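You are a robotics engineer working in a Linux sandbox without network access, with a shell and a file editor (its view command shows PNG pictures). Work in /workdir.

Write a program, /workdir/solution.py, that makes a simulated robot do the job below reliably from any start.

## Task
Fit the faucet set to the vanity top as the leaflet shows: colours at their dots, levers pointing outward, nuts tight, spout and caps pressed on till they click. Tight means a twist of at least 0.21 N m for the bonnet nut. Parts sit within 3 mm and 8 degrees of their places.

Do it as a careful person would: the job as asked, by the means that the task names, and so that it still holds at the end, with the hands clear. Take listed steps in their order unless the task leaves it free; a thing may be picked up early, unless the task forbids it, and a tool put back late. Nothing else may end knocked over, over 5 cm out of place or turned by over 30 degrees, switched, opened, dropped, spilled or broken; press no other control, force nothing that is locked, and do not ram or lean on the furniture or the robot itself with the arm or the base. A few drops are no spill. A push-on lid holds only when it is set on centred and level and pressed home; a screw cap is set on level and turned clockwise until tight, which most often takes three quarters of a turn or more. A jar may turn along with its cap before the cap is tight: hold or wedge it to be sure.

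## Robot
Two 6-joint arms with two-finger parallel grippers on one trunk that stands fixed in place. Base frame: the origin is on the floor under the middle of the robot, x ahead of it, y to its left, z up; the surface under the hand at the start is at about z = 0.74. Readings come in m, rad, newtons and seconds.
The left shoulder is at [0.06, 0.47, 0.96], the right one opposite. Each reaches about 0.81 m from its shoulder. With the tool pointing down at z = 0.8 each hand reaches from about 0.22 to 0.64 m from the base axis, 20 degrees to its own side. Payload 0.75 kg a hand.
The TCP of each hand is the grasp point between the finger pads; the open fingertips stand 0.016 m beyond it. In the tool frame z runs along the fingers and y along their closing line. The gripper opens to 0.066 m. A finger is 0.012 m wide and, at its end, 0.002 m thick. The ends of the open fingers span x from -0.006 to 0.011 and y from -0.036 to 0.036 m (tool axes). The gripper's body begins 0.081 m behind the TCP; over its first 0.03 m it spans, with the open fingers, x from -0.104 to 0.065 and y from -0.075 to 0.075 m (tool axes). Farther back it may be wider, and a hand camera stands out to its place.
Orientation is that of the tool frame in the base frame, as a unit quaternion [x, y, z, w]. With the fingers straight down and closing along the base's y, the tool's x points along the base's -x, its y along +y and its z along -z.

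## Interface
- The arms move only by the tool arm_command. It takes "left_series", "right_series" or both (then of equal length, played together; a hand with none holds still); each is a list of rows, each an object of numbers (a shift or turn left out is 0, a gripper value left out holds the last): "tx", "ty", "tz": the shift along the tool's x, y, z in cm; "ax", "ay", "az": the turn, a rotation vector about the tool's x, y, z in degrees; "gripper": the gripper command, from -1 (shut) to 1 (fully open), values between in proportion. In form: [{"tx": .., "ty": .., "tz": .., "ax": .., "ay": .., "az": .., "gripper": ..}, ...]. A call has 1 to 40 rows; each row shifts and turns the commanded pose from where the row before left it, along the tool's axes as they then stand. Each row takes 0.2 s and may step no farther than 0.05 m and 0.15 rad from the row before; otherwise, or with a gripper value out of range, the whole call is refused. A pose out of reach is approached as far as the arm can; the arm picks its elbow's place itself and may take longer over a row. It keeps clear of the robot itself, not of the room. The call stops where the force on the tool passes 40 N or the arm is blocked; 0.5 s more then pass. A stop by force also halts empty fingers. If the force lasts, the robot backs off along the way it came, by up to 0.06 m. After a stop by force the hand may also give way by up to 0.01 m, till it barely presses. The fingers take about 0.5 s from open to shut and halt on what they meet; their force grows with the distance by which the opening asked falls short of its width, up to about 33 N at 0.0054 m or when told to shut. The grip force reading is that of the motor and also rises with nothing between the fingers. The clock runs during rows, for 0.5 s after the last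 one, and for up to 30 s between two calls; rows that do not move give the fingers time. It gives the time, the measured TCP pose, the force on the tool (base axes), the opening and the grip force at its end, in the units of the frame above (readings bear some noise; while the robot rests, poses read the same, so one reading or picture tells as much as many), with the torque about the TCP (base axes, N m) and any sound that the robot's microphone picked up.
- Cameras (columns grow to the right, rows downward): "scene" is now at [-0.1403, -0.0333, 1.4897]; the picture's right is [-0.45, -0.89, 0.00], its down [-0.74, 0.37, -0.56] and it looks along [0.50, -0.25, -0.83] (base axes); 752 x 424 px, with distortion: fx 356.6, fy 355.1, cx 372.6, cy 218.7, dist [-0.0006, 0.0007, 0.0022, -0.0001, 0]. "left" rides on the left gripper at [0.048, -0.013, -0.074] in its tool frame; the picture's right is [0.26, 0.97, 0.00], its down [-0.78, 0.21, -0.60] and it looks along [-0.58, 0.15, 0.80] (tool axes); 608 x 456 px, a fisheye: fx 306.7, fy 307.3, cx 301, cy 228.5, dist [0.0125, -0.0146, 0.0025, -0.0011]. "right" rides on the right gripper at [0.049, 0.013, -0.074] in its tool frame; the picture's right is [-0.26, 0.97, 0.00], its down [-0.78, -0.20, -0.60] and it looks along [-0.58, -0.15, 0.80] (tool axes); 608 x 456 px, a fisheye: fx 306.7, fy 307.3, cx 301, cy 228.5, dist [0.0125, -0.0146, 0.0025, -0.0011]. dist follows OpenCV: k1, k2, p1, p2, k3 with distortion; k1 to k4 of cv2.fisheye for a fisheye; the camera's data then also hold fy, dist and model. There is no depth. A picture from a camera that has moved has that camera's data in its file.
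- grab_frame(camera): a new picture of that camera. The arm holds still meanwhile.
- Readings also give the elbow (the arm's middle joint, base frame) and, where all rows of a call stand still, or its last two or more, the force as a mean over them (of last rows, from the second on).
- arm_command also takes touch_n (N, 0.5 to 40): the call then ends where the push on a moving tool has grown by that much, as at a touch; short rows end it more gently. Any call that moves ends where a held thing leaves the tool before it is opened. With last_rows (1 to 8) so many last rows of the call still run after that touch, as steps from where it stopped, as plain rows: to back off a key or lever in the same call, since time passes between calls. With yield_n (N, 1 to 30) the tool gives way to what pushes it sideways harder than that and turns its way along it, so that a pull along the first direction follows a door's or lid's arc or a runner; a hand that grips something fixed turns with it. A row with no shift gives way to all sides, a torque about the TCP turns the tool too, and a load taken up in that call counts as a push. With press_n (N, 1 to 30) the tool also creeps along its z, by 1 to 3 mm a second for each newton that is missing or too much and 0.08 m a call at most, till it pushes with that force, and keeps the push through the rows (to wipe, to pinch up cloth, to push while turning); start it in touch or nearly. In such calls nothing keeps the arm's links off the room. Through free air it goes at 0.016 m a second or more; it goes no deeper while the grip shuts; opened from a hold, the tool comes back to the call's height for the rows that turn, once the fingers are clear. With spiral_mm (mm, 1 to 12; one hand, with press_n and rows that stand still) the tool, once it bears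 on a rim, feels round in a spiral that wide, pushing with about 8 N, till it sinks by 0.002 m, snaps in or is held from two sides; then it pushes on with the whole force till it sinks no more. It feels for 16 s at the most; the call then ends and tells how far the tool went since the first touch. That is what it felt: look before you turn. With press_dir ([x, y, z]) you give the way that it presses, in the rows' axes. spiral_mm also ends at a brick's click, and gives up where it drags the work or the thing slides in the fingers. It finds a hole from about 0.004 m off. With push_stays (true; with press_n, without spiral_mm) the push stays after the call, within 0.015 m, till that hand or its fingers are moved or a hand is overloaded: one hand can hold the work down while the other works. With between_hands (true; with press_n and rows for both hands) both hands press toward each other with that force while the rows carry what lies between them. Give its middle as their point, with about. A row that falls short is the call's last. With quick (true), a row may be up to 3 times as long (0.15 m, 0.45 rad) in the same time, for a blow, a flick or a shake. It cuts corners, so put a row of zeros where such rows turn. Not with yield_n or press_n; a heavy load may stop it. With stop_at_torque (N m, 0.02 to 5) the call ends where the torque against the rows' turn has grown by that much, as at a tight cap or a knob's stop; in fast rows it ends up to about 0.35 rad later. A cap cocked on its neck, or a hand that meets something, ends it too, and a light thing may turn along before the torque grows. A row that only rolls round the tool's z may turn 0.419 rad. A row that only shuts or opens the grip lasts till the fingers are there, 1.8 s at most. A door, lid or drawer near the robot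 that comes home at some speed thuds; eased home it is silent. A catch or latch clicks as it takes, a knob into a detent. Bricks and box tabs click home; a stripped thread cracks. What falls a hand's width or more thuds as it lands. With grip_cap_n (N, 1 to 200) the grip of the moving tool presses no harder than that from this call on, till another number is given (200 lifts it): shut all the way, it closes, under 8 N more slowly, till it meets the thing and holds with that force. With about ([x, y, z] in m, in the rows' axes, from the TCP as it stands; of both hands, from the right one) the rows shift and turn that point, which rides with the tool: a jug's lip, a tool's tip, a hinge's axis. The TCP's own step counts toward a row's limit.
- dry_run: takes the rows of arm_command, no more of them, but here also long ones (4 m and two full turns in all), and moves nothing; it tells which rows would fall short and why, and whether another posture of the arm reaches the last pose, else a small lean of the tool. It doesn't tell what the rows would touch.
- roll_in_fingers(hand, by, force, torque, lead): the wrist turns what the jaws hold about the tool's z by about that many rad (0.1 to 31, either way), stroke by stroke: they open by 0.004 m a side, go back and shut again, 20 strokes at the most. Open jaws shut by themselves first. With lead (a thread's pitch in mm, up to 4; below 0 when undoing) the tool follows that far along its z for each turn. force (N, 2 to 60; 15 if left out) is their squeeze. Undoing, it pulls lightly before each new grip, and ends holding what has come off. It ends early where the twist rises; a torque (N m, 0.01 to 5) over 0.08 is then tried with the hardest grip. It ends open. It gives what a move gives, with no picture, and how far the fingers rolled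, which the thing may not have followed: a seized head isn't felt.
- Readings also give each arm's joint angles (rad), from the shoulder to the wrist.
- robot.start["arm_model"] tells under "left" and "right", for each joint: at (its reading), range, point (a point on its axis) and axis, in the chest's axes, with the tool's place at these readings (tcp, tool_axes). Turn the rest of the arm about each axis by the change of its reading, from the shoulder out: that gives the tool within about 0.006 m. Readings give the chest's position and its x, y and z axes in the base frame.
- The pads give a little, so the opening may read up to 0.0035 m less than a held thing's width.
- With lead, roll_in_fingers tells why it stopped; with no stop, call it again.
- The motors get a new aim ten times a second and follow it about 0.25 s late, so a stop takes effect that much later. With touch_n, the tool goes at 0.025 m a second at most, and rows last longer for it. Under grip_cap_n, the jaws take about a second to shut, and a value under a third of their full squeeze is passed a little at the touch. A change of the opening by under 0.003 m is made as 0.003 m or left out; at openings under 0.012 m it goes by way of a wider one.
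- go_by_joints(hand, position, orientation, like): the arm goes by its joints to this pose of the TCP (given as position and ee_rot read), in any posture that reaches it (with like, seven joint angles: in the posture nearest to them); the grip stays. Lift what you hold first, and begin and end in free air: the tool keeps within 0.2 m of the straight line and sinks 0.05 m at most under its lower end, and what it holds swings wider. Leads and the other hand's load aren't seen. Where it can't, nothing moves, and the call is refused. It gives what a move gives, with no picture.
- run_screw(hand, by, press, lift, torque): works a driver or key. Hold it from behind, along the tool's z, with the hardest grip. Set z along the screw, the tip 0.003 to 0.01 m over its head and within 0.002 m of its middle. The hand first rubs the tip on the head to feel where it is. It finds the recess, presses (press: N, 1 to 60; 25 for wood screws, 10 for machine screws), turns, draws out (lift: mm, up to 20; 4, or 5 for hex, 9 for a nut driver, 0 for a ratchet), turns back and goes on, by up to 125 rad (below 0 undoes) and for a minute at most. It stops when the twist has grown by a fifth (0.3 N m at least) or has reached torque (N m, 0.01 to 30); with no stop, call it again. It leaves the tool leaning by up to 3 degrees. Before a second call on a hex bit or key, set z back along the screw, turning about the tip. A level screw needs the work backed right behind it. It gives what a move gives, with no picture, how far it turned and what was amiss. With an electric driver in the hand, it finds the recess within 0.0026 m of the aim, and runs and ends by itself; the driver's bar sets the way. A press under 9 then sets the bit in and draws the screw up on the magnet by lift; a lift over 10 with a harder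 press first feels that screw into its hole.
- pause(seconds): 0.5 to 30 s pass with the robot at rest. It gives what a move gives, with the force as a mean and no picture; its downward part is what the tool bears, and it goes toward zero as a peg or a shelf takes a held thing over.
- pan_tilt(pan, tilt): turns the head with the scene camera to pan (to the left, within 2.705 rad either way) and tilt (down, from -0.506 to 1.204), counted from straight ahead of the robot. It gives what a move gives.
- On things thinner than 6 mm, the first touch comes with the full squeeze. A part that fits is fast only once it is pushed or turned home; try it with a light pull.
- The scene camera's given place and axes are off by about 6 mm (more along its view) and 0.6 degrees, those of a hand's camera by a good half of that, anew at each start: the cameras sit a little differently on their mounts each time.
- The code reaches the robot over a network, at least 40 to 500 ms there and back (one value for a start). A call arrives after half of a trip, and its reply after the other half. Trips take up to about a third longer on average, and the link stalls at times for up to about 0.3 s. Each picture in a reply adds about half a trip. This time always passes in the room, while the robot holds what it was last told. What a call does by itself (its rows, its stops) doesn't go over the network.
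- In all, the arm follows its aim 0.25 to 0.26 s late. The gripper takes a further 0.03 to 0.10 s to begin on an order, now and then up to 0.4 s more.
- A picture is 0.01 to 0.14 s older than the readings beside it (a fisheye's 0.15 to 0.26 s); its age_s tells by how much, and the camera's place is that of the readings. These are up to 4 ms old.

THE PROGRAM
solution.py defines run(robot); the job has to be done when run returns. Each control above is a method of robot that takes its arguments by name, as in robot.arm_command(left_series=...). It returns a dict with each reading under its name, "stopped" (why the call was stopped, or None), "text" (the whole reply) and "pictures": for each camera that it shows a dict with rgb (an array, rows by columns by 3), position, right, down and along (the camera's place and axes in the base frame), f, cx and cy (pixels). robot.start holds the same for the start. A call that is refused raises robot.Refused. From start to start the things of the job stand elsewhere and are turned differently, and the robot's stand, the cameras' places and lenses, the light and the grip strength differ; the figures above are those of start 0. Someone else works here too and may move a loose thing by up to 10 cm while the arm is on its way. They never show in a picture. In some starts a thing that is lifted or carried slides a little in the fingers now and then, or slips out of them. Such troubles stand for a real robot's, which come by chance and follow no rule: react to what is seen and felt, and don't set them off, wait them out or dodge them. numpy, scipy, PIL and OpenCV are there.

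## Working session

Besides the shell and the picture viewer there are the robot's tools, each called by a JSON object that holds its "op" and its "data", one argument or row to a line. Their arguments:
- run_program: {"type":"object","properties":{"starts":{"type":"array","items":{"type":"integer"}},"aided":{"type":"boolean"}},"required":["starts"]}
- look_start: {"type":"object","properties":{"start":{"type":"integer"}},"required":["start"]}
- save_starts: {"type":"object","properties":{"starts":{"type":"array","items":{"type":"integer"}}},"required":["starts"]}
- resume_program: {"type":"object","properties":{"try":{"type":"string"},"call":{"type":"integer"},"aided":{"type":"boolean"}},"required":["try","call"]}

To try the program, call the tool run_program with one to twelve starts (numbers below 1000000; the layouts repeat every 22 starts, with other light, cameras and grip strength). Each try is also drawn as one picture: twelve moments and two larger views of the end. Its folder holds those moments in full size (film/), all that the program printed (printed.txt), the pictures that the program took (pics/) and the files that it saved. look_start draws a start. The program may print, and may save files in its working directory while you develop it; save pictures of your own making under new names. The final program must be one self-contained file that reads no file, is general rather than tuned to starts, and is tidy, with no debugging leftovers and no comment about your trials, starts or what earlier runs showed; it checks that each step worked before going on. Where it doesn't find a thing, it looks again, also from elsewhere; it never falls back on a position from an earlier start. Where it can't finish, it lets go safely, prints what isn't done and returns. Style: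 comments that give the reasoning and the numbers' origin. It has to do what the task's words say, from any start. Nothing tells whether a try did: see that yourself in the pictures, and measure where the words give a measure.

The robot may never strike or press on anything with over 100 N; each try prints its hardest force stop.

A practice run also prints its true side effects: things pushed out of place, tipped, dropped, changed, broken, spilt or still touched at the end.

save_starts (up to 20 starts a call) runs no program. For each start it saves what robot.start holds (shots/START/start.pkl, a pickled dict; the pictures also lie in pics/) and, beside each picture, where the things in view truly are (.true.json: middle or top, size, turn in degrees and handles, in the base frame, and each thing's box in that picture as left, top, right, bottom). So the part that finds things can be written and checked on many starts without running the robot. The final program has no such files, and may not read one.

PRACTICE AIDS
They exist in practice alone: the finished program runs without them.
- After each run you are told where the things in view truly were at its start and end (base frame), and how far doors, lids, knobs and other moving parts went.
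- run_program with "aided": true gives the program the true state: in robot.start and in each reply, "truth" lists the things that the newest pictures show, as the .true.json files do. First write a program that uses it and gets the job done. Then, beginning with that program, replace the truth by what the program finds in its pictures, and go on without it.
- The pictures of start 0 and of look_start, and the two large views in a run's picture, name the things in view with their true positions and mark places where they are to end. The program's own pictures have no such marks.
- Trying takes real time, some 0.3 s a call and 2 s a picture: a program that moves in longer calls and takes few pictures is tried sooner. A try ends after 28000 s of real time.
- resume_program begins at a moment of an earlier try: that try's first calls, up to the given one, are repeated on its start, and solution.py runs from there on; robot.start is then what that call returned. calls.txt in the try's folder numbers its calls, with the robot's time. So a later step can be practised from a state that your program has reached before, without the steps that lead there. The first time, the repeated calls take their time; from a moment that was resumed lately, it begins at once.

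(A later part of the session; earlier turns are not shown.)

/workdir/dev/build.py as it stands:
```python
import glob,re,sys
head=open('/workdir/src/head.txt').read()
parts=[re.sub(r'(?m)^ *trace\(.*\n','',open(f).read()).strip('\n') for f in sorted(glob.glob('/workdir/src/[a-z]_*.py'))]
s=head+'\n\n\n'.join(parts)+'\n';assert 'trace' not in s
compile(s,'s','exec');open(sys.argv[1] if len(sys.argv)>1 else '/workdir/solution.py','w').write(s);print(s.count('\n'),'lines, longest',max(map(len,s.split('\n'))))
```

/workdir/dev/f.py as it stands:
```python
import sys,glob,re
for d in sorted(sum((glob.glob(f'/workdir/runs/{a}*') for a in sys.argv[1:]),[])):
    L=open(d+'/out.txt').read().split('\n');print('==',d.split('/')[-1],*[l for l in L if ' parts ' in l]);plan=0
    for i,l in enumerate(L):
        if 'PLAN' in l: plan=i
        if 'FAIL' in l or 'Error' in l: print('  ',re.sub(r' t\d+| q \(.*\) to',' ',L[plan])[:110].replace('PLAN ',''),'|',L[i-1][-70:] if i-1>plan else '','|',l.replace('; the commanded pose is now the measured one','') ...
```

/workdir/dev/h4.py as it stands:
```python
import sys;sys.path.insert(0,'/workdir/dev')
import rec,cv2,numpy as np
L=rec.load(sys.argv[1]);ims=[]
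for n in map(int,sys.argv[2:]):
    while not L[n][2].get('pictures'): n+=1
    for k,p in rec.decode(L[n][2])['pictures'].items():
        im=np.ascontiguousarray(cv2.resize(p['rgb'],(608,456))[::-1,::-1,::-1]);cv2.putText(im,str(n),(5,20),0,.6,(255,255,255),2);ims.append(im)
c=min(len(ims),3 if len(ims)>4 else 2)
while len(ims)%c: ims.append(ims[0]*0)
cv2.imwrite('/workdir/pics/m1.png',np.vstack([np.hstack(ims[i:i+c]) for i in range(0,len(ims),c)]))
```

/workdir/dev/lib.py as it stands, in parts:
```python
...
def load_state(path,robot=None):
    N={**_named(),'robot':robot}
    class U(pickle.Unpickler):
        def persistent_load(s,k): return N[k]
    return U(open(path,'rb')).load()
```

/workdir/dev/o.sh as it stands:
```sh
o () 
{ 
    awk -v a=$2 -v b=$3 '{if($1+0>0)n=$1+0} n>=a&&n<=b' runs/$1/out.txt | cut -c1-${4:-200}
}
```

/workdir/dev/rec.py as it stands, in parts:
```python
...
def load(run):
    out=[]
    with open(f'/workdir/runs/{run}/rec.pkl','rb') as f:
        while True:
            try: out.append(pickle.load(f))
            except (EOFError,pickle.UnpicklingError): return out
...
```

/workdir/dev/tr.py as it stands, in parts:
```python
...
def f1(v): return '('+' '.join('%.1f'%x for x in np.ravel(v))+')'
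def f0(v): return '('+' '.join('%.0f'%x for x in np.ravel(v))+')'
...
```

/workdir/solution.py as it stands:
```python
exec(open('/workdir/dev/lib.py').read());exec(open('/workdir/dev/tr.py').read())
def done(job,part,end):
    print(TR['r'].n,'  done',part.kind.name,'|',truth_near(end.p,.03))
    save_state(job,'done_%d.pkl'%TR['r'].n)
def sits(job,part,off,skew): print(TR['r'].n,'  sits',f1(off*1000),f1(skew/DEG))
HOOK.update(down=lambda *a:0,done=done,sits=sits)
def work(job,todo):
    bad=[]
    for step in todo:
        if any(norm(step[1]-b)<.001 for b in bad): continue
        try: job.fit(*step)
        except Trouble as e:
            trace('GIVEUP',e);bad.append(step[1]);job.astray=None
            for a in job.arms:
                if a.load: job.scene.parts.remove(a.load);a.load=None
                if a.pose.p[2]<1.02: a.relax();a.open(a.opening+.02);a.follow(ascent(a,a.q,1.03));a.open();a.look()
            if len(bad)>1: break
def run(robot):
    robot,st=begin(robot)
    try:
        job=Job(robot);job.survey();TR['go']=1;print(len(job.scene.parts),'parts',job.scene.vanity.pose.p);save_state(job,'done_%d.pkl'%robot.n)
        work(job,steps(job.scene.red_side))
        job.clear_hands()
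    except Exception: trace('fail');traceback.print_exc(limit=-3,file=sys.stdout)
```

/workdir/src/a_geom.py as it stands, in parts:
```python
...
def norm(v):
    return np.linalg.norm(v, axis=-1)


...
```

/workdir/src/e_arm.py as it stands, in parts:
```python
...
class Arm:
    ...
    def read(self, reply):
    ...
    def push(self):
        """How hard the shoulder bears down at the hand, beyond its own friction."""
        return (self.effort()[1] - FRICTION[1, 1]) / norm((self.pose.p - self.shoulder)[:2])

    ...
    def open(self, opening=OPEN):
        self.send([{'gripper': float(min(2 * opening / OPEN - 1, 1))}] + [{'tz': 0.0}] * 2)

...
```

{"op": "run_program", "data": {
  "starts": [9,11,12,14,17,19,20,21],
  "aided": true
}}

```text
start 9: the program ran to its end; ended at 2327 s after 952 calls; force stops 0; side effects: none; picture: runs/028_start9/film.png
truly, at the start (base frame, m): red-banded cartridge middle [0.546, 0.054, 0.782], turned -83.0 degrees; handle bell middle [0.445, 0.12, 0.763], turned -111.0 degrees; faucet lever middle [0.464, -0.568, 0.766], turned -101.0 degrees; blue-banded cartridge middle [0.531, 0.173, 0.782], turned -83.0 degrees; handle bell middle [0.363, -0.614, 0.763], turned -91.0 degrees; faucet lever middle [0.543, -0.584, 0.766], turned -101.0 degrees; base ring middle [0.278, 0.013, 0.744], turned -126.0 degrees; base ring middle [0.279, -0.569, 0.744], turned -91.0 degrees; base ring middle [0.298, 0.143, 0.744], turned -70.0 degrees; seal sleeve middle [0.363, 0.059, 0.749], turned -67.0 degrees; lift pin middle [0.539, 0.114, 0.79], turned -83.0 degrees; drain stopper middle [0.318, -0.689, 0.762], turned -84.0 degrees; bonnet nut middle [0.463, -0.004, 0.749], turned -79.0 degrees; red index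 cap middle [0.38, -0.541, 0.747], turned -117.0 degrees; bonnet nut middle [0.274, -0.479, 0.749], turned -76.0 degrees; blue index cap middle [0.38, 0.106, 0.747], turned -114.0 degrees
truly, at the end (base frame, m): red-banded cartridge middle [0.478, -0.149, 0.867], turned -121.0 degrees; handle bell middle [0.478, -0.148, 0.856], turned -154.0 degrees; faucet lever middle [0.466, -0.569, 0.771], turned -92.0 degrees; blue-banded cartridge middle [0.477, -0.352, 0.867], turned -137.0 degrees; handle bell middle [0.478, -0.352, 0.856], turned -91.0 degrees; faucet lever middle [0.542, -0.583, 0.765], turned -100.0 degrees; base ring middle [0.478, -0.149, 0.829], turned 85.0 degrees; base ring middle [0.479, -0.352, 0.829], turned -47.0 degrees; base ring middle [0.478, -0.25, 0.829], turned -148.0 degrees; seal sleeve middle [0.477, -0.25, 0.839], turned -68.0 degrees; lift pin middle [0.536, 0.115, 0.79], turned -83.0 degrees; drain stopper middle [0.318, -0.689, 0.762], turned -84.0 degrees; red index cap middle [0.38, -0.541, 0.747], turned -117.0 degrees; blue index cap middle [0.38, 0.106, 0.747], turned -114.0 degrees; faucet spout middle [0.486, -0.674, 0.829], turned -101.0 degrees; drilled block middle [0.536, 0.115, 0.754], turned -83.0 degrees

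start 11: the program ran to its end; ended at 1991 s after 1018 calls; force stops 0; side effects: none; picture: runs/028_start11/film.png
truly, at the start (base frame, m): red-banded cartridge middle [0.512, -0.014, 0.782], turned -106.0 degrees; handle bell middle [0.406, 0.049, 0.763], turned -90.0 degrees; faucet lever middle [0.447, -0.575, 0.766], turned -84.0 degrees; blue-banded cartridge middle [0.546, 0.101, 0.782], turned -106.0 degrees; handle bell middle [0.307, -0.657, 0.763], turned -97.0 degrees; faucet lever middle [0.526, -0.567, 0.766], turned -84.0 degrees; base ring middle [0.287, -0.063, 0.744], turned -71.0 degrees; base ring middle [0.245, 0.11, 0.744], turned -69.0 degrees; seal sleeve middle [0.283, 0.026, 0.749], turned -99.0 degrees; lift pin middle [0.529, 0.044, 0.79], turned -106.0 degrees; drain stopper middle [0.295, -0.745, 0.762], turned -70.0 degrees; bonnet nut middle [0.431, -0.041, 0.749], turned -96.0 degrees; red index cap middle [0.228, -0.642, 0.747], turned -63.0 degrees; bonnet nut middle [0.346, -0.561, 0.749], turned -120.0 degrees; blue index cap middle [0.313, 0.177, 0.747], turned -70.0 degrees; faucet spout middle [0.499, -0.67, 0.829], turned -84.0 degrees
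truly, at the end (base frame, m): handle bell middle [0.428, -0.198, 0.856], turned -105.0 degrees; faucet lever middle [0.429, -0.168, 0.887], turned 88.0 degrees; handle bell middle [0.428, -0.401, 0.856], turned -54.0 degrees; faucet lever middle [0.427, -0.432, 0.887], turned -91.0 degrees; base ring middle [0.428, -0.401, 0.829], turned -87.0 degrees; base ring middle [0.428, -0.3, 0.829], turned -69.0 degrees; seal sleeve middle [0.429, -0.3, 0.839], turned -130.0 degrees; lift pin middle [0.466, -0.3, 0.869], turned -105.0 degrees; drain stopper middle [0.31, -0.299, 0.77], turned 4.0 degrees; red index cap middle [0.428, -0.198, 0.902], turned 42.0 degrees; faucet spout middle [0.39, -0.3, 0.904], turned -90.0 degrees; peg board middle [0.49, -0.61, 0.766], turned -84.0 degrees

start 12: the program ran to its end; ended at 1577 s after 883 calls; force stops 0; side effects: none; picture: runs/028_start12/film.png
truly, at the start (base frame, m): red-banded cartridge middle [0.565, -0.164, 0.782], turned -81.0 degrees; handle bell middle [0.446, 0.003, 0.763], turned -108.0 degrees; faucet lever middle [0.477, -0.632, 0.766], turned -86.0 degrees; blue-banded cartridge middle [0.547, -0.045, 0.782], turned -81.0 degrees; handle bell middle [0.38, -0.724, 0.763], turned -94.0 degrees; faucet lever middle [0.557, -0.627, 0.766], turned -86.0 degrees; base ring middle [0.372, -0.09, 0.744], turned -59.0 degrees; base ring middle [0.259, -0.59, 0.744], turned -69.0 degrees; base ring middle [0.33, 0.017, 0.744], turned -67.0 degrees; seal sleeve middle [0.255, -0.048, 0.749], turned -120.0 degrees; lift pin middle [0.556, -0.105, 0.79], turned -81.0 degrees; drain stopper middle [0.425, -0.826, 0.762], turned -75.0 degrees; bonnet nut middle [0.46, -0.103, 0.749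], turned -67.0 degrees; red index cap middle [0.249, -0.686, 0.747], turned -78.0 degrees; bonnet nut middle [0.36, -0.633, 0.749], turned -100.0 degrees; blue index cap middle [0.392, 0.117, 0.747], turned -88.0 degrees
truly, at the end (base frame, m): red-banded cartridge middle [0.477, -0.249, 0.867], turned -61.0 degrees; handle bell middle [0.478, -0.249, 0.856], turned -123.0 degrees; faucet lever middle [0.477, -0.219, 0.887], turned 91.0 degrees; blue-banded cartridge middle [0.479, -0.452, 0.867], turned -105.0 degrees; handle bell middle [0.479, -0.452, 0.856], turned -50.0 degrees; faucet lever middle [0.478, -0.482, 0.887], turned -90.0 degrees; base ring middle [0.478, -0.249, 0.829], turned -136.0 degrees; base ring middle [0.479, -0.452, 0.829], turned 5.0 degrees; base ring middle [0.479, -0.35, 0.829], turned -113.0 degrees; seal sleeve middle [0.478, -0.35, 0.839], turned -105.0 degrees; lift pin middle [0.518, -0.35, 0.869], turned -106.0 degrees; drain stopper middle [0.361, -0.35, 0.77], turned 0.0 degrees; bonnet nut middle [0.478, -0.248, 0.853], turned -159.0 degrees; blue index cap middle [0.479, -0.452, 0.902], turned -149.0 degrees; faucet spout middle [0.44, -0.351, 0.904], turned -89.0 degrees; peg board middle [0.52, -0.669, 0.766], turned -87.0 degrees

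start 14: the program ran to its end; ended at 2530 s after 1147 calls; force stops 1, the hardest at 40 N; side effects: none; picture: runs/028_start14/film.png
truly, at the start (base frame, m): red-banded cartridge middle [0.62, 0.084, 0.782], turned -90.0 degrees; handle bell middle [0.508, 0.154, 0.763], turned -118.0 degrees; faucet lever middle [0.609, -0.522, 0.766], turned -97.0 degrees; blue-banded cartridge middle [0.621, 0.204, 0.782], turned -90.0 degrees; handle bell middle [0.483, -0.455, 0.763], turned -79.0 degrees; faucet lever middle [0.688, -0.532, 0.766], turned -97.0 degrees; base ring middle [0.435, 0.039, 0.744], turned -104.0 degrees; base ring middle [0.301, -0.515, 0.744], turned -100.0 degrees; base ring middle [0.396, 0.131, 0.744], turned -74.0 degrees; seal sleeve middle [0.326, 0.166, 0.749], turned -68.0 degrees; lift pin middle [0.62, 0.144, 0.79], turned -90.0 degrees; drain stopper middle [0.491, -0.63, 0.762], turned -73.0 degrees; bonnet nut middle [0.517, 0.06, 0.749], turned -80.0 degrees; red index cap middle [0.298, -0.606, 0.747], turned -76.0 degrees; bonnet nut middle [0.405, -0.526, 0.749], turned -56.0 degrees; blue index cap middle [0.397, 0.241, 0.747], turned -73.0 degrees
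truly, at the end (base frame, m): handle bell middle [0.528, -0.099, 0.856], turned -165.0 degrees; faucet lever middle [0.532, -0.069, 0.887], turned 83.0 degrees; handle bell middle [0.529, -0.301, 0.856], turned -19.0 degrees; faucet lever middle [0.529, -0.331, 0.887], turned -89.0 degrees; base ring middle [0.527, -0.098, 0.829], turned -123.0 degrees; base ring middle [0.529, -0.302, 0.829], turned -70.0 degrees; base ring middle [0.528, -0.2, 0.829], turned -119.0 degrees; lift pin middle [0.568, -0.2, 0.869], turned -160.0 degrees; drain stopper middle [0.41, -0.2, 0.77], turned -12.0 degrees; red index cap middle [0.528, -0.099, 0.902], turned 73.0 degrees; blue index cap middle [0.528, -0.301, 0.902], turned -150.0 degrees; faucet spout middle [0.49, -0.2, 0.904], turned -90.0 degrees

start 17: the program ran to its end; ended at 1988 s after 1002 calls; force stops 0; side effects: none; picture: runs/028_start17/film.png
truly, at the start (base frame, m): red-banded cartridge middle [0.589, 0.063, 0.782], turned -85.0 degrees; handle bell middle [0.43, 0.101, 0.763], turned -106.0 degrees; faucet lever middle [0.495, -0.555, 0.766], turned -95.0 degrees; blue-banded cartridge middle [0.578, 0.183, 0.782], turned -85.0 degrees; handle bell middle [0.358, -0.597, 0.763], turned -95.0 degrees; faucet lever middle [0.575, -0.562, 0.766], turned -95.0 degrees; base ring middle [0.286, 0.014, 0.744], turned -91.0 degrees; base ring middle [0.292, -0.513, 0.744], turned -92.0 degrees; base ring middle [0.345, 0.106, 0.744], turned -111.0 degrees; seal sleeve middle [0.235, 0.107, 0.749], turned -93.0 degrees; lift pin middle [0.583, 0.123, 0.79], turned -85.0 degrees; drain stopper middle [0.374, -0.7, 0.762], turned -64.0 degrees; bonnet nut middle [0.4, 0.005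, 0.749], turned -70.0 degrees; red index cap middle [0.233, -0.65, 0.747], turned -97.0 degrees; blue index cap middle [0.365, 0.22, 0.747], turned -76.0 degrees; faucet spout middle [0.529, -0.658, 0.829], turned -95.0 degrees
truly, at the end (base frame, m): handle bell middle [0.479, -0.149, 0.856], turned -121.0 degrees; faucet lever middle [0.477, -0.119, 0.887], turned 93.0 degrees; handle bell middle [0.478, -0.352, 0.856], turned -49.0 degrees; faucet lever middle [0.477, -0.382, 0.887], turned -92.0 degrees; base ring middle [0.477, -0.148, 0.829], turned 120.0 degrees; base ring middle [0.479, -0.351, 0.829], turned 1.0 degrees; base ring middle [0.478, -0.25, 0.829], turned 23.0 degrees; lift pin middle [0.517, -0.25, 0.869], turned 105.0 degrees; drain stopper middle [0.359, -0.251, 0.77], turned 11.0 degrees; red index cap middle [0.478, -0.149, 0.902], turned 9.0 degrees; blue index cap middle [0.478, -0.352, 0.902], turned 164.0 degrees; faucet spout middle [0.44, -0.25, 0.904], turned -90.0 degrees; peg board middle [0.53, -0.598, 0.766], turned -94.0 degrees

start 19: the program ran to its end; ended at 2026 s after 1158 calls; force stops 0; side effects: none; picture: runs/028_start19/film.png
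truly, at the start (base frame, m): red-banded cartridge middle [0.577, -0.014, 0.782], turned -61.0 degrees; handle bell middle [0.433, 0.028, 0.763], turned -95.0 degrees; faucet lever middle [0.589, -0.639, 0.766], turned -123.0 degrees; blue-banded cartridge middle [0.518, 0.091, 0.782], turned -61.0 degrees; handle bell middle [0.435, -0.748, 0.763], turned -58.0 degrees; faucet lever middle [0.656, -0.683, 0.766], turned -123.0 degrees; base ring middle [0.353, -0.115, 0.744], turned -108.0 degrees; base ring middle [0.296, -0.632, 0.744], turned -66.0 degrees; base ring middle [0.313, 0.04, 0.744], turned -101.0 degrees; seal sleeve middle [0.236, -0.034, 0.749], turned -114.0 degrees; lift pin middle [0.547, 0.038, 0.79], turned -61.0 degrees; drain stopper middle [0.302, -0.79, 0.762], turned -87.0 degrees; bonnet nut middle [0.435, -0.076, 0.749], turned -97.0 degrees; red index cap middle [0.245, -0.71, 0.747], turned -73.0 degrees; bonnet nut middle [0.409, -0.621, 0.749], turned -127.0 degrees; blue index cap middle [0.373, 0.027, 0.747], turned -59.0 degrees
truly, at the end (base frame, m): handle bell middle [0.477, -0.248, 0.856], turned -125.0 degrees; faucet lever middle [0.476, -0.218, 0.887], turned 92.0 degrees; handle bell middle [0.478, -0.452, 0.856], turned -28.0 degrees; faucet lever middle [0.478, -0.482, 0.887], turned -89.0 degrees; base ring middle [0.478, -0.249, 0.829], turned 12.0 degrees; base ring middle [0.479, -0.451, 0.829], turned -6.0 degrees; base ring middle [0.478, -0.35, 0.829], turned -130.0 degrees; lift pin middle [0.518, -0.349, 0.869], turned -74.0 degrees; drain stopper middle [0.36, -0.349, 0.77], turned -13.0 degrees; red index cap middle [0.477, -0.248, 0.902], turned 17.0 degrees; blue index cap middle [0.477, -0.452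, 0.902], turned -124.0 degrees; faucet spout middle [0.44, -0.35, 0.904], turned -90.0 degrees

start 20: the program ran to its end; ended at 1530 s after 714 calls; force stops 0; side effects: none; picture: runs/028_start20/film.png
truly, at the start (base frame, m): red-banded cartridge middle [0.559, -0.027, 0.782], turned -101.0 degrees; handle bell middle [0.443, -0.033, 0.763], turned -112.0 degrees; faucet lever middle [0.459, -0.617, 0.766], turned -72.0 degrees; blue-banded cartridge middle [0.581, 0.091, 0.782], turned -101.0 degrees; handle bell middle [0.357, -0.652, 0.763], turned -98.0 degrees; faucet lever middle [0.535, -0.592, 0.766], turned -72.0 degrees; base ring middle [0.213, -0.03, 0.744], turned -86.0 degrees; base ring middle [0.293, -0.56, 0.744], turned -95.0 degrees; base ring middle [0.353, 0.068, 0.744], turned -84.0 degrees; seal sleeve middle [0.251, 0.041, 0.749], turned -107.0 degrees; lift pin middle [0.57, 0.032, 0.79], turned -101.0 degrees; drain stopper middle [0.281, -0.671, 0.762], turned -92.0 degrees; bonnet nut middle [0.358, -0.001, 0.749], turned -70.0 degrees; red index cap middle [0.219, -0.665, 0.747], turned -112.0 degrees; blue index cap middle [0.452, 0.104, 0.747], turned -105.0 degrees; faucet spout middle [0.53, -0.699, 0.829], turned -72.0 degrees
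truly, at the end (base frame, m): red-banded cartridge middle [0.428, -0.199, 0.867], turned 121.0 degrees; handle bell middle [0.443, -0.033, 0.763], turned -112.0 degrees; faucet lever middle [0.459, -0.617, 0.766], turned -72.0 degrees; blue-banded cartridge middle [0.429, -0.402, 0.867], turned -179.0 degrees; handle bell middle [0.357, -0.652, 0.763], turned -98.0 degrees; faucet lever middle [0.535, -0.592, 0.766], turned -72.0 degrees; base ring middle [0.213, -0.03, 0.744], turned -86.0 degrees; base ring middle [0.428, -0.402, 0.829], turned 9.0 degrees; base ring middle [0.428, -0.199, 0.829], turned -98.0 degrees; seal sleeve middle [0.251, 0.041, 0.749], turned -107.0 degrees; lift pin middle [0.568, 0.031, 0.79], turned -101.0 degrees; drain stopper middle [0.281, -0.671, 0.762], turned -92.0 degrees; bonnet nut middle [0.428, -0.198, 0.853], turned -103.0 degrees; red index cap middle [0.219, -0.665, 0.747], turned -112.0 degrees; bonnet nut middle [0.428, -0.402, 0.853], turned 87.0 degrees; blue index cap middle [0.452, 0.104, 0.747], turned -105.0 degrees

start 21: the program ran to its end; ended at 1846 s after 1033 calls; force stops 0; side effects: none; picture: runs/028_start21/film.png
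truly, at the start (base frame, m): red-banded cartridge middle [0.558, -0.007, 0.782], turned -101.0 degrees; handle bell middle [0.41, 0.13, 0.763], turned -97.0 degrees; faucet lever middle [0.545, -0.568, 0.766], turned -107.0 degrees; blue-banded cartridge middle [0.581, 0.111, 0.782], turned -101.0 degrees; handle bell middle [0.368, -0.596, 0.763], turned -83.0 degrees; faucet lever middle [0.621, -0.591, 0.766], turned -107.0 degrees; base ring middle [0.307, 0.015, 0.744], turned -58.0 degrees; base ring middle [0.284, -0.562, 0.744], turned -73.0 degrees; base ring middle [0.313, 0.164, 0.744], turned -119.0 degrees; seal sleeve middle [0.239, 0.051, 0.749], turned -91.0 degrees; lift pin middle [0.569, 0.052, 0.79], turned -101.0 degrees; drain stopper middle [0.254, -0.711, 0.762], turned -94.0 degrees; bonnet nut middle [0.448, 0.042, 0.749], turned -103.0 degrees; red index cap middle [0.344, -0.662, 0.747], turned -104.0 degrees; blue index cap middle [0.523, 0.194, 0.747], turned -68.0 degrees; faucet spout middle [0.556, -0.676, 0.829], turned -107.0 degrees
truly, at the end (base frame, m): handle bell middle [0.478, -0.148, 0.856], turned -117.0 degrees; faucet lever middle [0.477, -0.118, 0.887], turned 92.0 degrees; handle bell middle [0.478, -0.351, 0.856], turned -56.0 degrees; faucet lever middle [0.476, -0.381, 0.887], turned -91.0 degrees; base ring middle [0.477, -0.148, 0.829], turned -32.0 degrees; base ring middle [0.479, -0.352, 0.829], turned -43.0 degrees; base ring middle [0.478, -0.25, 0.829], turned -58.0 degrees; drain stopper middle [0.359, -0.25, 0.77], turned -4.0 degrees; red index cap middle [0.478, -0.148, 0.902], turned -45.0 degrees; blue index cap middle [0.477, -0.351, 0.902], turned 175.0 degrees; faucet spout middle [0.44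, -0.25, 0.904], turned -90.0 degrees
```

```bash
cd /workdir; sort -n /tmp/mem.log | tail -1; python3 dev/f.py 028; grep -n "trace" src/*.py | grep -v "^\S* *trace(" 
```

```text
1923
== 028_start11 19 parts [ 0.43 -0.3   0.83]
   424 base ring (249 -543 740) cost (1.7)  right g0 tilt -24/0  (431 -401 825) | 434   shut 56.3 of 52.8 3.0 | 434  the base ring was missed
   436 base ring (249 -543 740) cost (4.7)  right g0 tilt -24/0  (431 -401 825) | 447   shut 61.6 of 52.8 3.0 | 447  the base ring was missed
   449 base ring (248 -543 740) cost (6.0)  right g4 tilt 0/0  (341 -129 825) | 452   sight base ring 0.11/0.87 (-8.5 4.4 -0.4) | 452  the base ring is not where it was
   465 base ring (252 -557 740) cost (4.2)  right g0 tilt -40/0  (431 -401 825) | 475   shut 64.1 of 52.8 3.4 | 475  the base ring was missed
   475 base ring (252 -557 740) cost (5.3)  right g0 tilt -32/0  (431 -401 825) | 486   shut 64.1 of 52.8 4.1 | 486  the base ring was missed
   486 base ring (252 -557 740) cost (6.2)  right g4 tilt 8/0  (341 -129 825) | 495   ease (-0.8 -0.8 -0.8)-1 497   shut 12.9 of 8.2 3.4 | 497  the base ring was missed
   598 base ring (247 111 740) cost (1.2)  right g0 tilt -24/0  (431 -300 825) | 607   ease (0.1 -0.3 1.0)3 609   shut 56.0 of 52.8 3.8 | 609  the base ring was missed
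== 028_start12 19 parts [ 0.47 -0.35  0.83]
   444 base ring (370 -93 740) cost (0.3)  right g0 tilt -8/0  (475 -253 825) | 447   sight base ring 0.12/1.00 (7.4 5.1 0.8) | 447  the base ring is not where it was
== 028_start14 19 parts [ 0.53 -0.2   0.83]
   1101 spout (676 -634 758) cost (0.8)  right g0 tilt 24/0  (528 -201 837) |  ease (-1.8 -0.8 -4.5)1 (-0.3 0.1 -1.4)2 1116   shut 27.0 of 27.0 29.0 | 1118  the right in row 9 (right hand): the force on the tool passed its limit at 40 N (the readings are from after the s
== 028_start17 19 parts [ 0.48 -0.25  0.83]
   448 base ring (291 -509 740) cost (0.4)  right g0 tilt -8/0  (477 -347 825) | 456   ease (-0.2 0.7 0.3)7 458   shut 54.7 of 52.8 3.0 | 460  the base ring slipped out of the fingers
== 028_start19 19 parts [ 0.48 -0.35  0.83]
   610 base ring (353 -117 740) cost (0.5)  right g0 tilt -8/0  (478 -252 825) | 613   sight base ring 0.34/1.00 (-0.0 0.2 0.4) | 613  the base ring is not where it was
   815 lever (604 -618 758) cost (1.3)  right g0.5 tilt 0/0  (478 -252 879) | 854   sits (2.5 0.3 -1.2) (2.2 2.4 -4.4) | 854  the lever does not sit right
   981 blue cap (373 26 740) cost (0.4)  right g0 tilt 8/0  (477 -455 896) | 984   sight blue cap 0.05/1.00 (11.9 2.0 0.1) | 984  the blue cap is not where it was
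== 028_start20 18 parts [ 0.42 -0.3   0.83]
   98 red cartridge (556 -27 746) cost (1.1)  right g0 tilt 24/0  (425 -199 830) | 109   ease (1.0 1.1 0.5)2 111   shut 20.0 of 13.0 11.8 | 111  the red cartridge was missed
   552 base ring (350 68 740) cost (0.8)  right g0 tilt 8/0  (425 -199 825) | 0/0.21(232 -13 744 0) 0.37/0.17(580 137 744 0) 0.36/0.15(259 17 744 0) | 652  the base ring was not found
   552 base ring (350 68 740) cost (0.8)  right g0 tilt 8/0  (425 -199 825) |   File "/workdir/src/m_job.py", line 382, in persist |     trace('FAIL', trouble)
   552 base ring (350 68 740) cost (0.8)  right g0 tilt 8/0  (425 -199 825) |   File "<string>", line 15, in trace | RuntimeError: too many: the base ring was not found
== 028_start21 19 parts [ 0.48 -0.24  0.83]
   37 red cartridge (558 -1 746) cost (2.3)  right g1 tilt 32/0  (478 -143 830) |  7 free 0.5 max 1.3 (0.4 -1.0 17.5)1 (0.3 -0.7 14.5)1 (1.0 -0.8 11.2)1 | 66  the red cartridge slipped out of the fingers
   678 handle bell (371 -592 740) cost (0.2)  right g0 tilt 0/0  (480 -346 833) | 687   ease (0.5 0.1 0.2)1 689   shut 42.6 of 42.5 12.8 | 690  the handle bell slipped out of the fingers
== 028_start9 19 parts [ 0.47 -0.25  0.83]
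   577 base ring (292 144 740) cost (1.4)  right g0 tilt -24/0  (475 -250 825) | 594   shut 61.1 of 52.8 3.0 | 594  the base ring was missed
   779 lever (468 -538 758) cost (0.6)  right g0 tilt 8/0  (474 -148 879) | 788   ease (-1.0 0.1 -0.5)-0 789   shut 23.0 of 23.6 18.7 | 790  the lever slipped out of the fingers
   779 lever (468 -538 758) cost (0.6)  right g0 tilt 8/0  (474 -148 879) | 44(201 307 750 90) 0.00/0.41(189 267 750 90) 0.00/0.40(198 307 750 90) | 872  the lever is nowhere to be seen
   779 lever (468 -538 758) cost (0.6)  right g0 tilt 8/0  (474 -148 879) |   File "/workdir/src/m_job.py", line 382, in persist |     trace('FAIL', trouble)
   779 lever (468 -538 758) cost (0.6)  right g0 tilt 8/0  (474 -148 879) |   File "<string>", line 15, in trace | RuntimeError: too many: the lever is nowhere to be seen
src/g_world.py:249:        shape, unsure = self.exposed(thing), np.sqrt(np.trace(doubt[:3, :3]))
```

```bash
cd /workdir; sed -i "s/assert 'trace' not in s/assert ' trace(' not in s/" dev/build.py; . dev/o.sh; o 028_start11 424 515 200 | grep -v vanity; python3 - <<'E'
import sys;sys.path.insert(0,'dev')
import rec
for run,a,b in (('028_start11',431,436),('028_start11',473,476),('028_start9',591,595)):
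  L=rec.load(run)
  for n in range(a,b):
    nm,kw,r=L[n]
    if 'right_force' in r: print(n,{k:(len(v),v[0].get('gripper')) if isinstance(v,list) else v for k,v in kw.items()},r['clock'],r['right_position'],r['right_force'],r['right_gripper_width'],r['right_grip_force'],[l for l in r['text'].split('\n') if not l.startswith(('left','right','chest','head','clock'))][:2])
E
```

```text
424   sight bonnet nut 0.81/1.00 (0.4 0.2 -2.0)
424   sits (0.2 0.5 -2.0) (-1.9 -0.8 -0.0)
424   done bonnet nut | cartridge (428 -402 867) t0 y-166.0; nut (428 -402 853) t0 y-59.0
424 PLAN base ring (249 -543 740) cost (1.7) t39 right g0 tilt -24/0 q (-0.6 0.4 2.4 0.2 0.8 0.2) (0.2 0.6 1.6 0.0 1.4 0.1) to (431 -401 825)
427   sight base ring 0.47/1.00 (0.5 0.3 -0.4)
434   shut 56.3 of 52.8 3.0
434   FAIL the base ring was missed
436 PLAN base ring (249 -543 740) cost (4.7) t40 right g0 tilt -24/0 q (-0.6 0.4 2.4 0.2 0.8 0.2) (0.2 0.6 1.6 0.0 1.4 0.1) to (431 -401 825)
439   sight base ring 0.44/1.00 (-1.1 -0.3 0.5)
447   shut 61.6 of 52.8 3.0
447   FAIL the base ring was missed
449 PLAN base ring (248 -543 740) cost (6.0) t42 right g4 tilt 0/0 q (-0.4 0.2 2.6 0.0 0.4 -1.1) (0.8 0.5 1.6 -0.0 1.0 0.0) to (341 -129 825)
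452   sight base ring 0.11/0.87 (-8.5 4.4 -0.4)
452   FAIL the base ring is not where it was
459   hunt base ring 0.00/0.69(252 -558 744 0) 0.00/0.34(431 -401 829 0) 0.00/0.30(431 -401 835 0)
465   hunt base ring 0.00/0.62(252 -558 744 0) 0.00/0.23(248 -543 744 2)
465   sight base ring 0.74/1.00 (0.1 -0.1 -0.3)
465   sight base ring 0.59/1.00 (-1.6 1.0 0.2)
465   sight base ring 0.57/1.00 (0.4 0.2 0.1)
465 PLAN base ring (252 -557 740) cost (4.2) t46 right g0 tilt -40/0 q (-0.4 0.6 2.1 0.0 1.2 0.0) (0.1 0.8 1.3 0.0 1.8 0.1) to (431 -401 825)
468   sight base ring 0.49/1.00 (-0.0 0.0 0.6)
475   shut 64.1 of 52.8 3.4
475   FAIL the base ring was missed
475 PLAN base ring (252 -557 740) cost (5.3) t48 right g0 tilt -32/0 q (-0.7 0.5 2.3 0.3 0.9 0.2) (0.2 0.7 1.4 0.0 1.6 0.1) to (431 -401 825)
478   sight base ring 0.51/1.00 (-0.2 -0.2 -0.3)
486   shut 64.1 of 52.8 4.1
486   FAIL the base ring was missed
486 PLAN base ring (252 -557 740) cost (6.2) t51 right g4 tilt 8/0 q (-0.4 0.3 2.5 -0.2 0.5 2.6) (0.9 0.4 1.8 -0.0 0.8 -0.2) to (341 -129 825)
489   sight base ring 0.62/0.82 (0.3 0.3 0.0)
495   ease (-0.8 -0.8 -0.8)-1 497   shut 12.9 of 8.2 3.4
497   FAIL the base ring was missed
499 PLAN base ring (252 -557 740) cost (6.3) t54 right g4 tilt 0/0 q (-0.3 0.2 2.6 -0.0 0.4 -1.9) (0.8 0.5 1.6 -0.0 1.0 0.0) to (341 -129 825)
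503   sight base ring 0.55/0.94 (0.0 -0.1 0.0)
508   ease (0.1 0.2 0.3)-0 509   shut 7.8 of 8.2 13.8
512   hand 0.77/0.60 (4.1 -0.5 12.7) d (-0.1 -0.5 -0.6) rot (-0.4 -0.8 0.0) w7.8
431 {'right_series': (4, None)} 902.7 [0.2487, -0.5489, 0.7597] [-2.2, 0.8, 4.8] 0.0661 0.0 []
432 {'right_series': (4, None)} 904.2 [0.2471, -0.5471, 0.7569] [-3.5, 1.0, 12.7] 0.0661 0.1 []
433 {'right_series': (4, -1.0), 'grip_cap_n': 4.5} 910.6 [0.2454, -0.5485, 0.7567] [-6.5, -0.7, 11.3] 0.0563 3.0 []
434 {'right_series': (6, None)} 912.5 [0.2454, -0.5485, 0.7567] [-6.7, -0.1, 10.6] 0.0563 3.0 []
435 {'right_series': (3, None)} 913.9 [0.2453, -0.5485, 0.7567] [-2.8, -3.0, 7.7] 0.0563 3.3 []
473 {'right_series': (4, None)} 993.1 [0.2569, -0.564, 0.7564] [-5.4, 1.1, 11.6] 0.0661 0.1 []
474 {'right_series': (4, -1.0), 'grip_cap_n': 4.5} 999.4 [0.2567, -0.5644, 0.7564] [-4.5, 2.1, 11.2] 0.0641 3.6 []
475 {'right_series': (6, None)} 1001.4 [0.2567, -0.5644, 0.7564] [-3.9, 1.8, 11.4] 0.0641 3.4 []
591 {'right_series': (3, None)} 1316.0 [0.2953, 0.1405, 0.7621] [-4.6, -10.2, 5.5] 0.0654 0.1 []
592 {'right_series': (3, None)} 1317.5 [0.2953, 0.1401, 0.7618] [-6.1, -14.1, 7.3] 0.0654 0.0 []
593 {'right_series': (4, -1.0), 'grip_cap_n': 4.5} 1324.0 [0.295, 0.1401, 0.7618] [4.0, 6.2, 7.3] 0.0613 3.6 []
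594 {'right_series': (6, None)} 1326.2 [0.295, 0.1401, 0.7618] [1.5, 5.4, 7.8] 0.0611 3.0 []
```

```bash
cd /workdir; cat >> dev/tr.py <<'E'
def state_after(run,n,before=False):
    S=sorted(int(f.split('_')[-1][:-4]) for f in glob.glob(f'/workdir/runs/{run}/done_*.pkl'))
    return 'done_%d'%(max(s for s in S if s<=n) if before else next((s for s in S if s>=n),S[-1]))
E
cat > dev/n4.py <<'E'
exec(open('/workdir/dev/lib.py').read());exec(open('/workdir/dev/tr.py').read())
for d in sorted(glob.glob('runs/02[78]*')):
    run=d[5:];L=rec.load(run)
    for n,(nm,kw,r) in enumerate(L):
        if kw.get('grip_cap_n') in (4.5,5):
            job=load_state(f'{d}/{state_after(run,n)}.pkl');a=job.right if 'right_series' in kw else job.left
            a.read(L[n-1][2]);p=a.pose;z=p.p[2]-(DECK if p.p[2]>.8 else TABLE);pu=a.push();a.read(r)
            print('%3.0f'%(np.arcsin(p.R[2,0])/DEG),'z %.1f'%(z*1000),'tips',f1((z+np.array([[-6,0,16],[1.5,0,16],[11,0,16]])*MM@p.R[2]-abs(p.R[2,1])*.033)*1000),'push %.1f'%pu,'w %.1f'%(a.opening*1000),run,n)
E
python3 dev/n4.py | sort -n
```

```text
 -9 z 18.3 tips (3.3 2.2 0.7) push 1.5 w 50.8 027_start5 762
 -9 z 18.4 tips (3.5 2.3 0.9) push 1.9 w 52.5 028_start14 646
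 -9 z 18.9 tips (3.5 2.3 0.9) push 1.2 w 51.3 027_start2 601
 -8 z 18.0 tips (3.0 1.9 0.5) push 2.4 w 51.8 028_start19 635
 -8 z 18.3 tips (3.3 2.2 0.8) push 1.6 w 50.9 027_start7 597
 -8 z 18.9 tips (3.5 2.5 1.2) push 2.6 w 52.6 028_start19 674
 -8 z 19.4 tips (4.2 3.1 1.8) push 1.4 w 52.5 027_start5 674
 -8 z 19.5 tips (4.5 3.4 2.0) push 0.9 w 52.4 028_start20 562
 -7 z 17.3 tips (2.1 1.2 -0.0) push -1.0 w 12.9 028_start11 496
 -7 z 17.6 tips (2.4 1.5 0.3) push 1.5 w 52.5 028_start14 622
 -2 z 17.5 tips (1.1 0.8 0.6) push 0.9 w 51.3 027_start7 634
 -2 z 18.1 tips (1.9 1.7 1.4) push 0.1 w 52.5 028_start14 518
 -2 z 18.2 tips (2.3 2.1 1.8) push 0.0 w 52.6 028_start9 506
 -1 z 16.7 tips (0.5 0.4 0.3) push 1.8 w 51.5 028_start11 530
 -1 z 17.9 tips (1.7 1.6 1.5) push 1.0 w 51.3 027_start7 657
 -1 z 18.0 tips (1.6 1.4 1.3) push 0.0 w 52.7 028_start21 490
 -1 z 18.1 tips (1.6 1.5 1.4) push 0.5 w 52.1 028_start11 646
 -1 z 18.1 tips (1.8 1.6 1.5) push 1.5 w 52.6 028_start9 606
 -1 z 18.6 tips (2.3 2.1 1.9) push 0.6 w 50.8 027_start5 738
 -1 z 18.8 tips (2.2 2.1 1.9) push 0.7 w 51.3 027_start2 667
 -1 z 18.8 tips (2.2 2.1 2.0) push 2.2 w 50.8 027_start2 690
  0 z 16.5 tips (0.1 0.2 0.2) push 0.5 w 51.7 027_start7 574
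  0 z 18.7 tips (2.4 2.4 2.5) push 2.1 w 52.2 028_start12 508
 -0 z 17.6 tips (0.9 0.9 0.9) push -0.9 w 51.8 027_start5 635
 -0 z 18.1 tips (1.8 1.7 1.7) push 1.3 w 50.8 027_start5 789
  1 z 16.3 tips (0.1 0.3 0.6) push 2.9 w 52.6 028_start9 631
  1 z 18.0 tips (1.9 2.0 2.1) push -0.1 w 7.8 028_start11 509
  6 z 17.0 tips (0.2 1.1 2.1) push -0.3 w 52.2 028_start19 583
  6 z 18.3 tips (1.3 2.1 3.0) push -0.5 w 51.7 027_start7 535
  7 z 17.2 tips (-0.4 0.5 1.8) push 4.3 w 52.8 028_start20 524
  7 z 17.4 tips (0.0 1.0 2.2) push 1.7 w 51.0 027_start2 538
  7 z 17.5 tips (0.2 1.2 2.4) push 6.7 w 54.7 028_start17 457
  7 z 18.0 tips (0.8 1.7 2.8) push 0.5 w 51.3 027_start2 562
  7 z 18.4 tips (1.2 2.0 3.1) push -0.4 w 51.2 028_start17 501
  8 z 17.3 tips (0.1 1.1 2.4) push 2.7 w 51.1 028_start12 468
  8 z 17.5 tips (0.0 1.1 2.5) push 1.5 w 52.1 028_start11 622
  9 z 17.3 tips (0.5 1.8 3.3) push 1.9 w 51.5 028_start11 570
  9 z 17.4 tips (0.6 1.8 3.4) push 0.5 w 51.0 028_start17 541
  9 z 17.6 tips (-0.0 1.1 2.6) push 4.7 w 51.8 028_start9 546
  9 z 17.9 tips (0.4 1.5 3.0) push 1.7 w 51.1 028_start21 529
  9 z 17.9 tips (0.5 1.6 3.1) push 1.8 w 51.0 028_start14 557
 15 z 16.1 tips (-1.1 0.9 3.4) push 1.6 w 52.5 027_start5 698
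 15 z 16.9 tips (-0.8 1.1 3.6) push 0.8 w 52.7 028_start14 583
 16 z 16.8 tips (-0.5 1.6 4.1) push 2.4 w 53.2 027_start2 625
 16 z 17.0 tips (-0.7 1.4 4.1) push 3.8 w 52.4 028_start17 583
 22 z 16.7 tips (-0.4 2.4 6.1) push 2.8 w 60.8 028_start11 608
 23 z 15.9 tips (-1.3 1.7 5.4) push 4.6 w 61.3 028_start9 593
 23 z 16.3 tips (-1.0 1.9 5.6) push 1.7 w 52.4 028_start12 414
 25 z 16.0 tips (-1.1 2.1 6.2) push 8.9 w 56.3 028_start11 433
 26 z 16.4 tips (-1.2 2.1 6.2) push 10.3 w 61.6 028_start11 446
 30 z 16.7 tips (-1.0 2.8 7.6) push 7.7 w 52.9 028_start21 573
 33 z 15.1 tips (-1.7 2.4 7.5) push 9.2 w 64.1 028_start11 485
 41 z 14.4 tips (-1.8 3.1 9.3) push 11.2 w 64.1 028_start11 474
```

```bash
cd /workdir; . dev/o.sh; o 028_start20 90 135 200 | grep -v vanity; o 028_start14 1101 1135 250; python3 dev/h4.py 028_start20 20 22 24 99 
```

```text
98 PLAN red cartridge (556 -27 746) cost (1.1) t36 right g0 tilt 24/0 q (0.7 1.1 0.7 0.1 0.9 -0.1) (0.6 0.2 1.9 0.1 0.5 -0.2) to (425 -199 830)
102   sight red cartridge 0.67/1.00 (2.2 1.6 -1.2)
109   ease (1.0 1.1 0.5)2 111   shut 20.0 of 13.0 11.8
111   FAIL the red cartridge was missed
113 PLAN red cartridge (558 -26 745) cost (1.4) t37 right g0 tilt -24/0 q (0.7 1.1 0.8 -0.1 0.9 -2.9) (0.7 0.7 1.2 -0.2 1.6 -0.5) to (425 -199 830)
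116   sight red cartridge 0.59/1.00 (-3.5 -1.8 -0.2)
123   ease (0.9 0.5 0.9)1 124   shut 11.2 of 13.0 14.6
127   hand 0.66/0.44 (6.4 -0.2 7.6) d (3.8 -0.2 -2.8) rot (-0.2 -0.0 -0.2) w11.2
131   ease (1.2 -1.0 -0.5)1  140   lower 10 free 1.5 max 1.6 (0.1 0.6 3.8)2 (-0.3 0.3 2.0)1 (0.2 0.0 0.8)6
1101   vanity 0.64/0.70 (-0.1 -0.1 0.0)
1101   sight lift pin 0.75/1.00 (0.2 0.0 0.1)
1101   sits (1.6 0.6 0.1) (-0.8 1.8 -0.0)
1101   done lift pin | pin (568 -200 869) t2 y-160.0
1101 PLAN spout (676 -634 758) cost (0.8) t93 right g0 tilt 24/0 q (-0.3 0.8 1.0 0.1 0.9 -0.2) (0.6 0.4 1.4 -0.3 1.0 0.7) to (528 -201 837)
1104   sight spout 0.87/0.54 (-0.3 0.6 0.8)
1110   ease (-1.8 -0.8 -4.5)1 (-0.3 0.1 -1.4)2 1116   shut 27.0 of 27.0 29.0
1118   FAIL the right hand was stopped: stopped in row 9 (right hand): the force on the tool passed its limit at 40 N (the readings are from after the stop); the commanded pose is now the measured one
1118 PLAN spout (649 -625 914) cost (0.3) t93 right g0 tilt 24/-0 q (-0.3 0.8 0.5 0.1 1.5 -0.2) (0.6 0.4 1.4 -0.3 1.0 0.7) to (528 -201 837)
1120   hand 0.53/0.83 (1.3 0.1 0.7) d (-1.8 0.1 -0.2) rot (0.2 -0.2 -0.3) w27.0
1120   vanity 0.69/0.09 (-0.1 0.0 -0.2)
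1123   ease (-0.3 0.3 0.5)-1  1136   lower 14 free -1.2 max 3.9 (1.0 -0.9 -1.9)1 (2.1 -0.7 -2.4)2 (3.8 -0.7 -2.8)3
```

View /workdir/pics/m1.png

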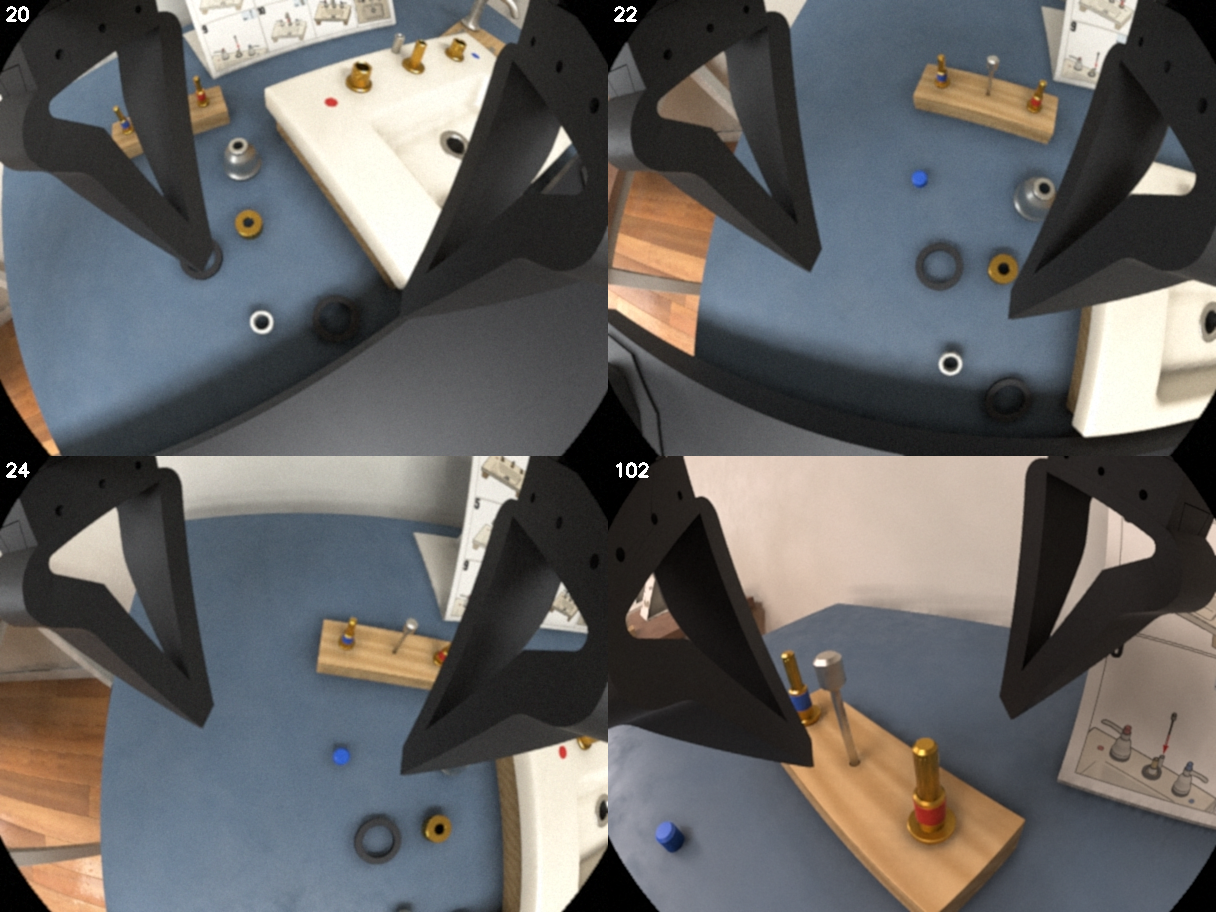

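```bash
cd /workdir; cat > dev/n5.py <<'E'
exec(open('/workdir/dev/lib.py').read());exec(open('/workdir/dev/tr.py').read())
D=[]
for d in sorted(glob.glob('runs/028*')):
    run=d[5:];L=rec.load(run)
    for n,(nm,kw,r) in enumerate(L):
        for s in('left','right'):
            if s+'_series' in kw: D.append((r[s+'_joint angles'][3],abs(r[s+'_joint angles'][5]),norm(r[s+'_force']),norm(np.array(r[s+'_position'][:2])-[.06,.47*(1 if s=='left' else -1)])))
D=np.array(D);job=load_state('runs/028_start20/done_98.pkl');print('crook',job.right.chain.crook)
for lo in np.arange(.3,1,.1):
    k=(D[:,0]>=lo)&(D[:,0]<lo+.1)
    if k.any(): print('%.1f'%lo,k.sum(),f0(np.percentile(D[k,2],[50,90,100])))
E
python3 dev/n5.py; . dev/o.sh; grep -n "lever" runs/028_start14/out.txt | head -3; awk '/PLAN lever/{c++} c==1' runs/028_start14/out.txt | cut -c1-200; o 028_start9 779 800 250; python3 dev/h4.py 028_start9 791 795 797
```

```text
crook 0.19597798528303337
0.4 1 (20 20 20)
0.5 61 (18 25 30)
0.6 106 (19 26 30)
0.7 197 (14 23 29)
0.8 252 (8 21 26)
0.9 377 (6 18 26)
168:809 PLAN lever (613 -494 758) cost (1.5) t69 right g0 tilt -16/0 q (0.1 1.0 1.0 -0.3 1.2 -1.3) (0.6 0.8 0.8 0.2 1.3 2.1) to (528 -100 879)
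169:812   sight lever 0.56/1.00 (-0.4 0.4 -0.5)
188:888   sight lever 0.54/1.00 (1.3 -0.6 0.5)
809 PLAN lever (613 -494 758) cost (1.5) t69 right g0 tilt -16/0 q (0.1 1.0 1.0 -0.3 1.2 -1.3) (0.6 0.8 0.8 0.2 1.3 2.1) to (528 -100 879)
812   sight lever 0.56/1.00 (-0.4 0.4 -0.5)
818   ease (-0.3 0.1 -0.0)2 819   shut 23.0 of 23.6 18.5
823   hand 0.55/0.72 (6.7 0.8 4.7) d (2.6 0.8 -6.3) rot (-0.1 0.4 0.4) w23.0
823   vanity 0.77/0.36 (0.4 -0.0 -0.0)
827   ease (-0.3 0.1 -0.3)-7  838   lower 11 free -7.0 max 1.4 (1.1 -0.4 7.3)1 (1.2 -0.4 4.0)3 (1.4 -0.1 3.6)5
838   wiggle (1.5 -0.3 3.6)2 (0.9 -0.6 3.5)3 (0.7 -0.3 3.4)2 (0.8 -0.3 3.4)4 (1.0 -0.3 3.1)4 (0.8 -0.3 3.4)1 
 845   lower 2 free 1.4 max 0.9 (0.8 -0.3 3.4)1 (0.7 -0.4 3.4)3
845   wiggle (0.7 -0.4 3.4)2 (0.7 -0.5 3.4)2 (0.7 -0.6 3.4)4 (0.9 -0.5 3.2)7 (0.8 -0.4 3.3)3 (0.7 -0.4 3.5)1 
 852   lower 2 free 0.6 max 0.8 (0.7 -0.4 3.5)1 (0.7 -0.4 3.5)4
852   wiggle (0.6 -0.8 3.8)1 (0.6 -1.2 3.8)1 (0.7 -1.4 3.6)7 (0.9 -1.3 3.5)7 (0.8 -1.1 3.5)5 (0.6 -1.0 3.8)1 
 860   lower 2 free 1.1 max 1.3 (0.6 -1.0 3.8)1 (0.7 -1.1 3.7)3
860   hand 0.52/0.74 (5.2 -0.1 7.7) d (-1.5 -0.9 3.1) rot (-0.7 -0.1 1.7) w22.7
860   vanity 0.76/0.33 (0.2 -0.1 0.1)
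864   ease (0.1 0.1 0.8)-6  874   lower 10 free -6.4 max 1.6 (0.0 -1.3 16.7)-3 (0.3 -1.4 12.7)1 (0.4 -1.5 10.2)4
874   wiggle (0.2 -1.5 10.0)4 (0.1 -1.5 9.8)2 (0.3 -1.3 9.2)4 (0.7 -1.2 7.6)3 
 878   lower 1 free 3.4 max 1.4 (0.7 -1.2 7.6)3
878   wiggle (0.6 -1.0 7.3)3 (0.2 -1.1 5.1)1 
 882   lower 4 free 0.8 max 1.2 (0.1 -0.8 4.2)2 (0.0 -1.2 0.3)1 (0.3 -1.0 0.0)4
888   vanity 0.79/0.66 (-0.0 0.2 -0.2)
888   sight lever 0.54/1.00 (1.3 -0.6 0.5)
888   sits (2.4 -0.4 -0.1) (-0.5 1.2 -2.5)
888   done lever | cartridge (528 -99 867) t0 y76.0; bell (528 -99 856) t0 y-165.0; ring (527 -98 829) t0 y-123.0; nut (528 -99 853) t0 y-127.0
779   vanity 0.57/0.56 (-0.1 -0.2 -0.2)
779   sight handle bell 0.71/1.00 (1.1 0.3 -0.1)
779   sits (0.5 0.3 -0.1) (-0.0 -1.1 0.0)
779   done handle bell | cartridge (477 -352 867) t0 y-137.0; bell (478 -352 856) t0 y-91.0; ring (479 -352 829) t0 y-47.0; nut (478 -352 853) t0 y18.0
779 PLAN lever (468 -538 758) cost (0.6) t66 right g0 tilt 8/0 q (-0.1 0.5 1.8 -0.2 0.8 1.8) (0.6 0.6 1.2 0.1 1.2 -1.0) to (474 -148 879)
782   sight lever 0.46/1.00 (-0.4 -0.6 1.0)
788   ease (-1.0 0.1 -0.5)-0 789   shut 23.0 of 23.6 18.7
790   FAIL the lever slipped out of the fingers
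795   vanity 0.95/0.08 (-0.1 0.4 -0.0)
797   vanity 0.63/0.53 (-0.0 -0.1 -0.0)
799   vanity 0.68/0.17 (-0.1 0.0 -0.1)
799   hunt lever 0.00/0.53(437 -563 767 90) 0.00/0.51(463 -568 767 2) 0.00/0.51(433 -585 767 90)
```

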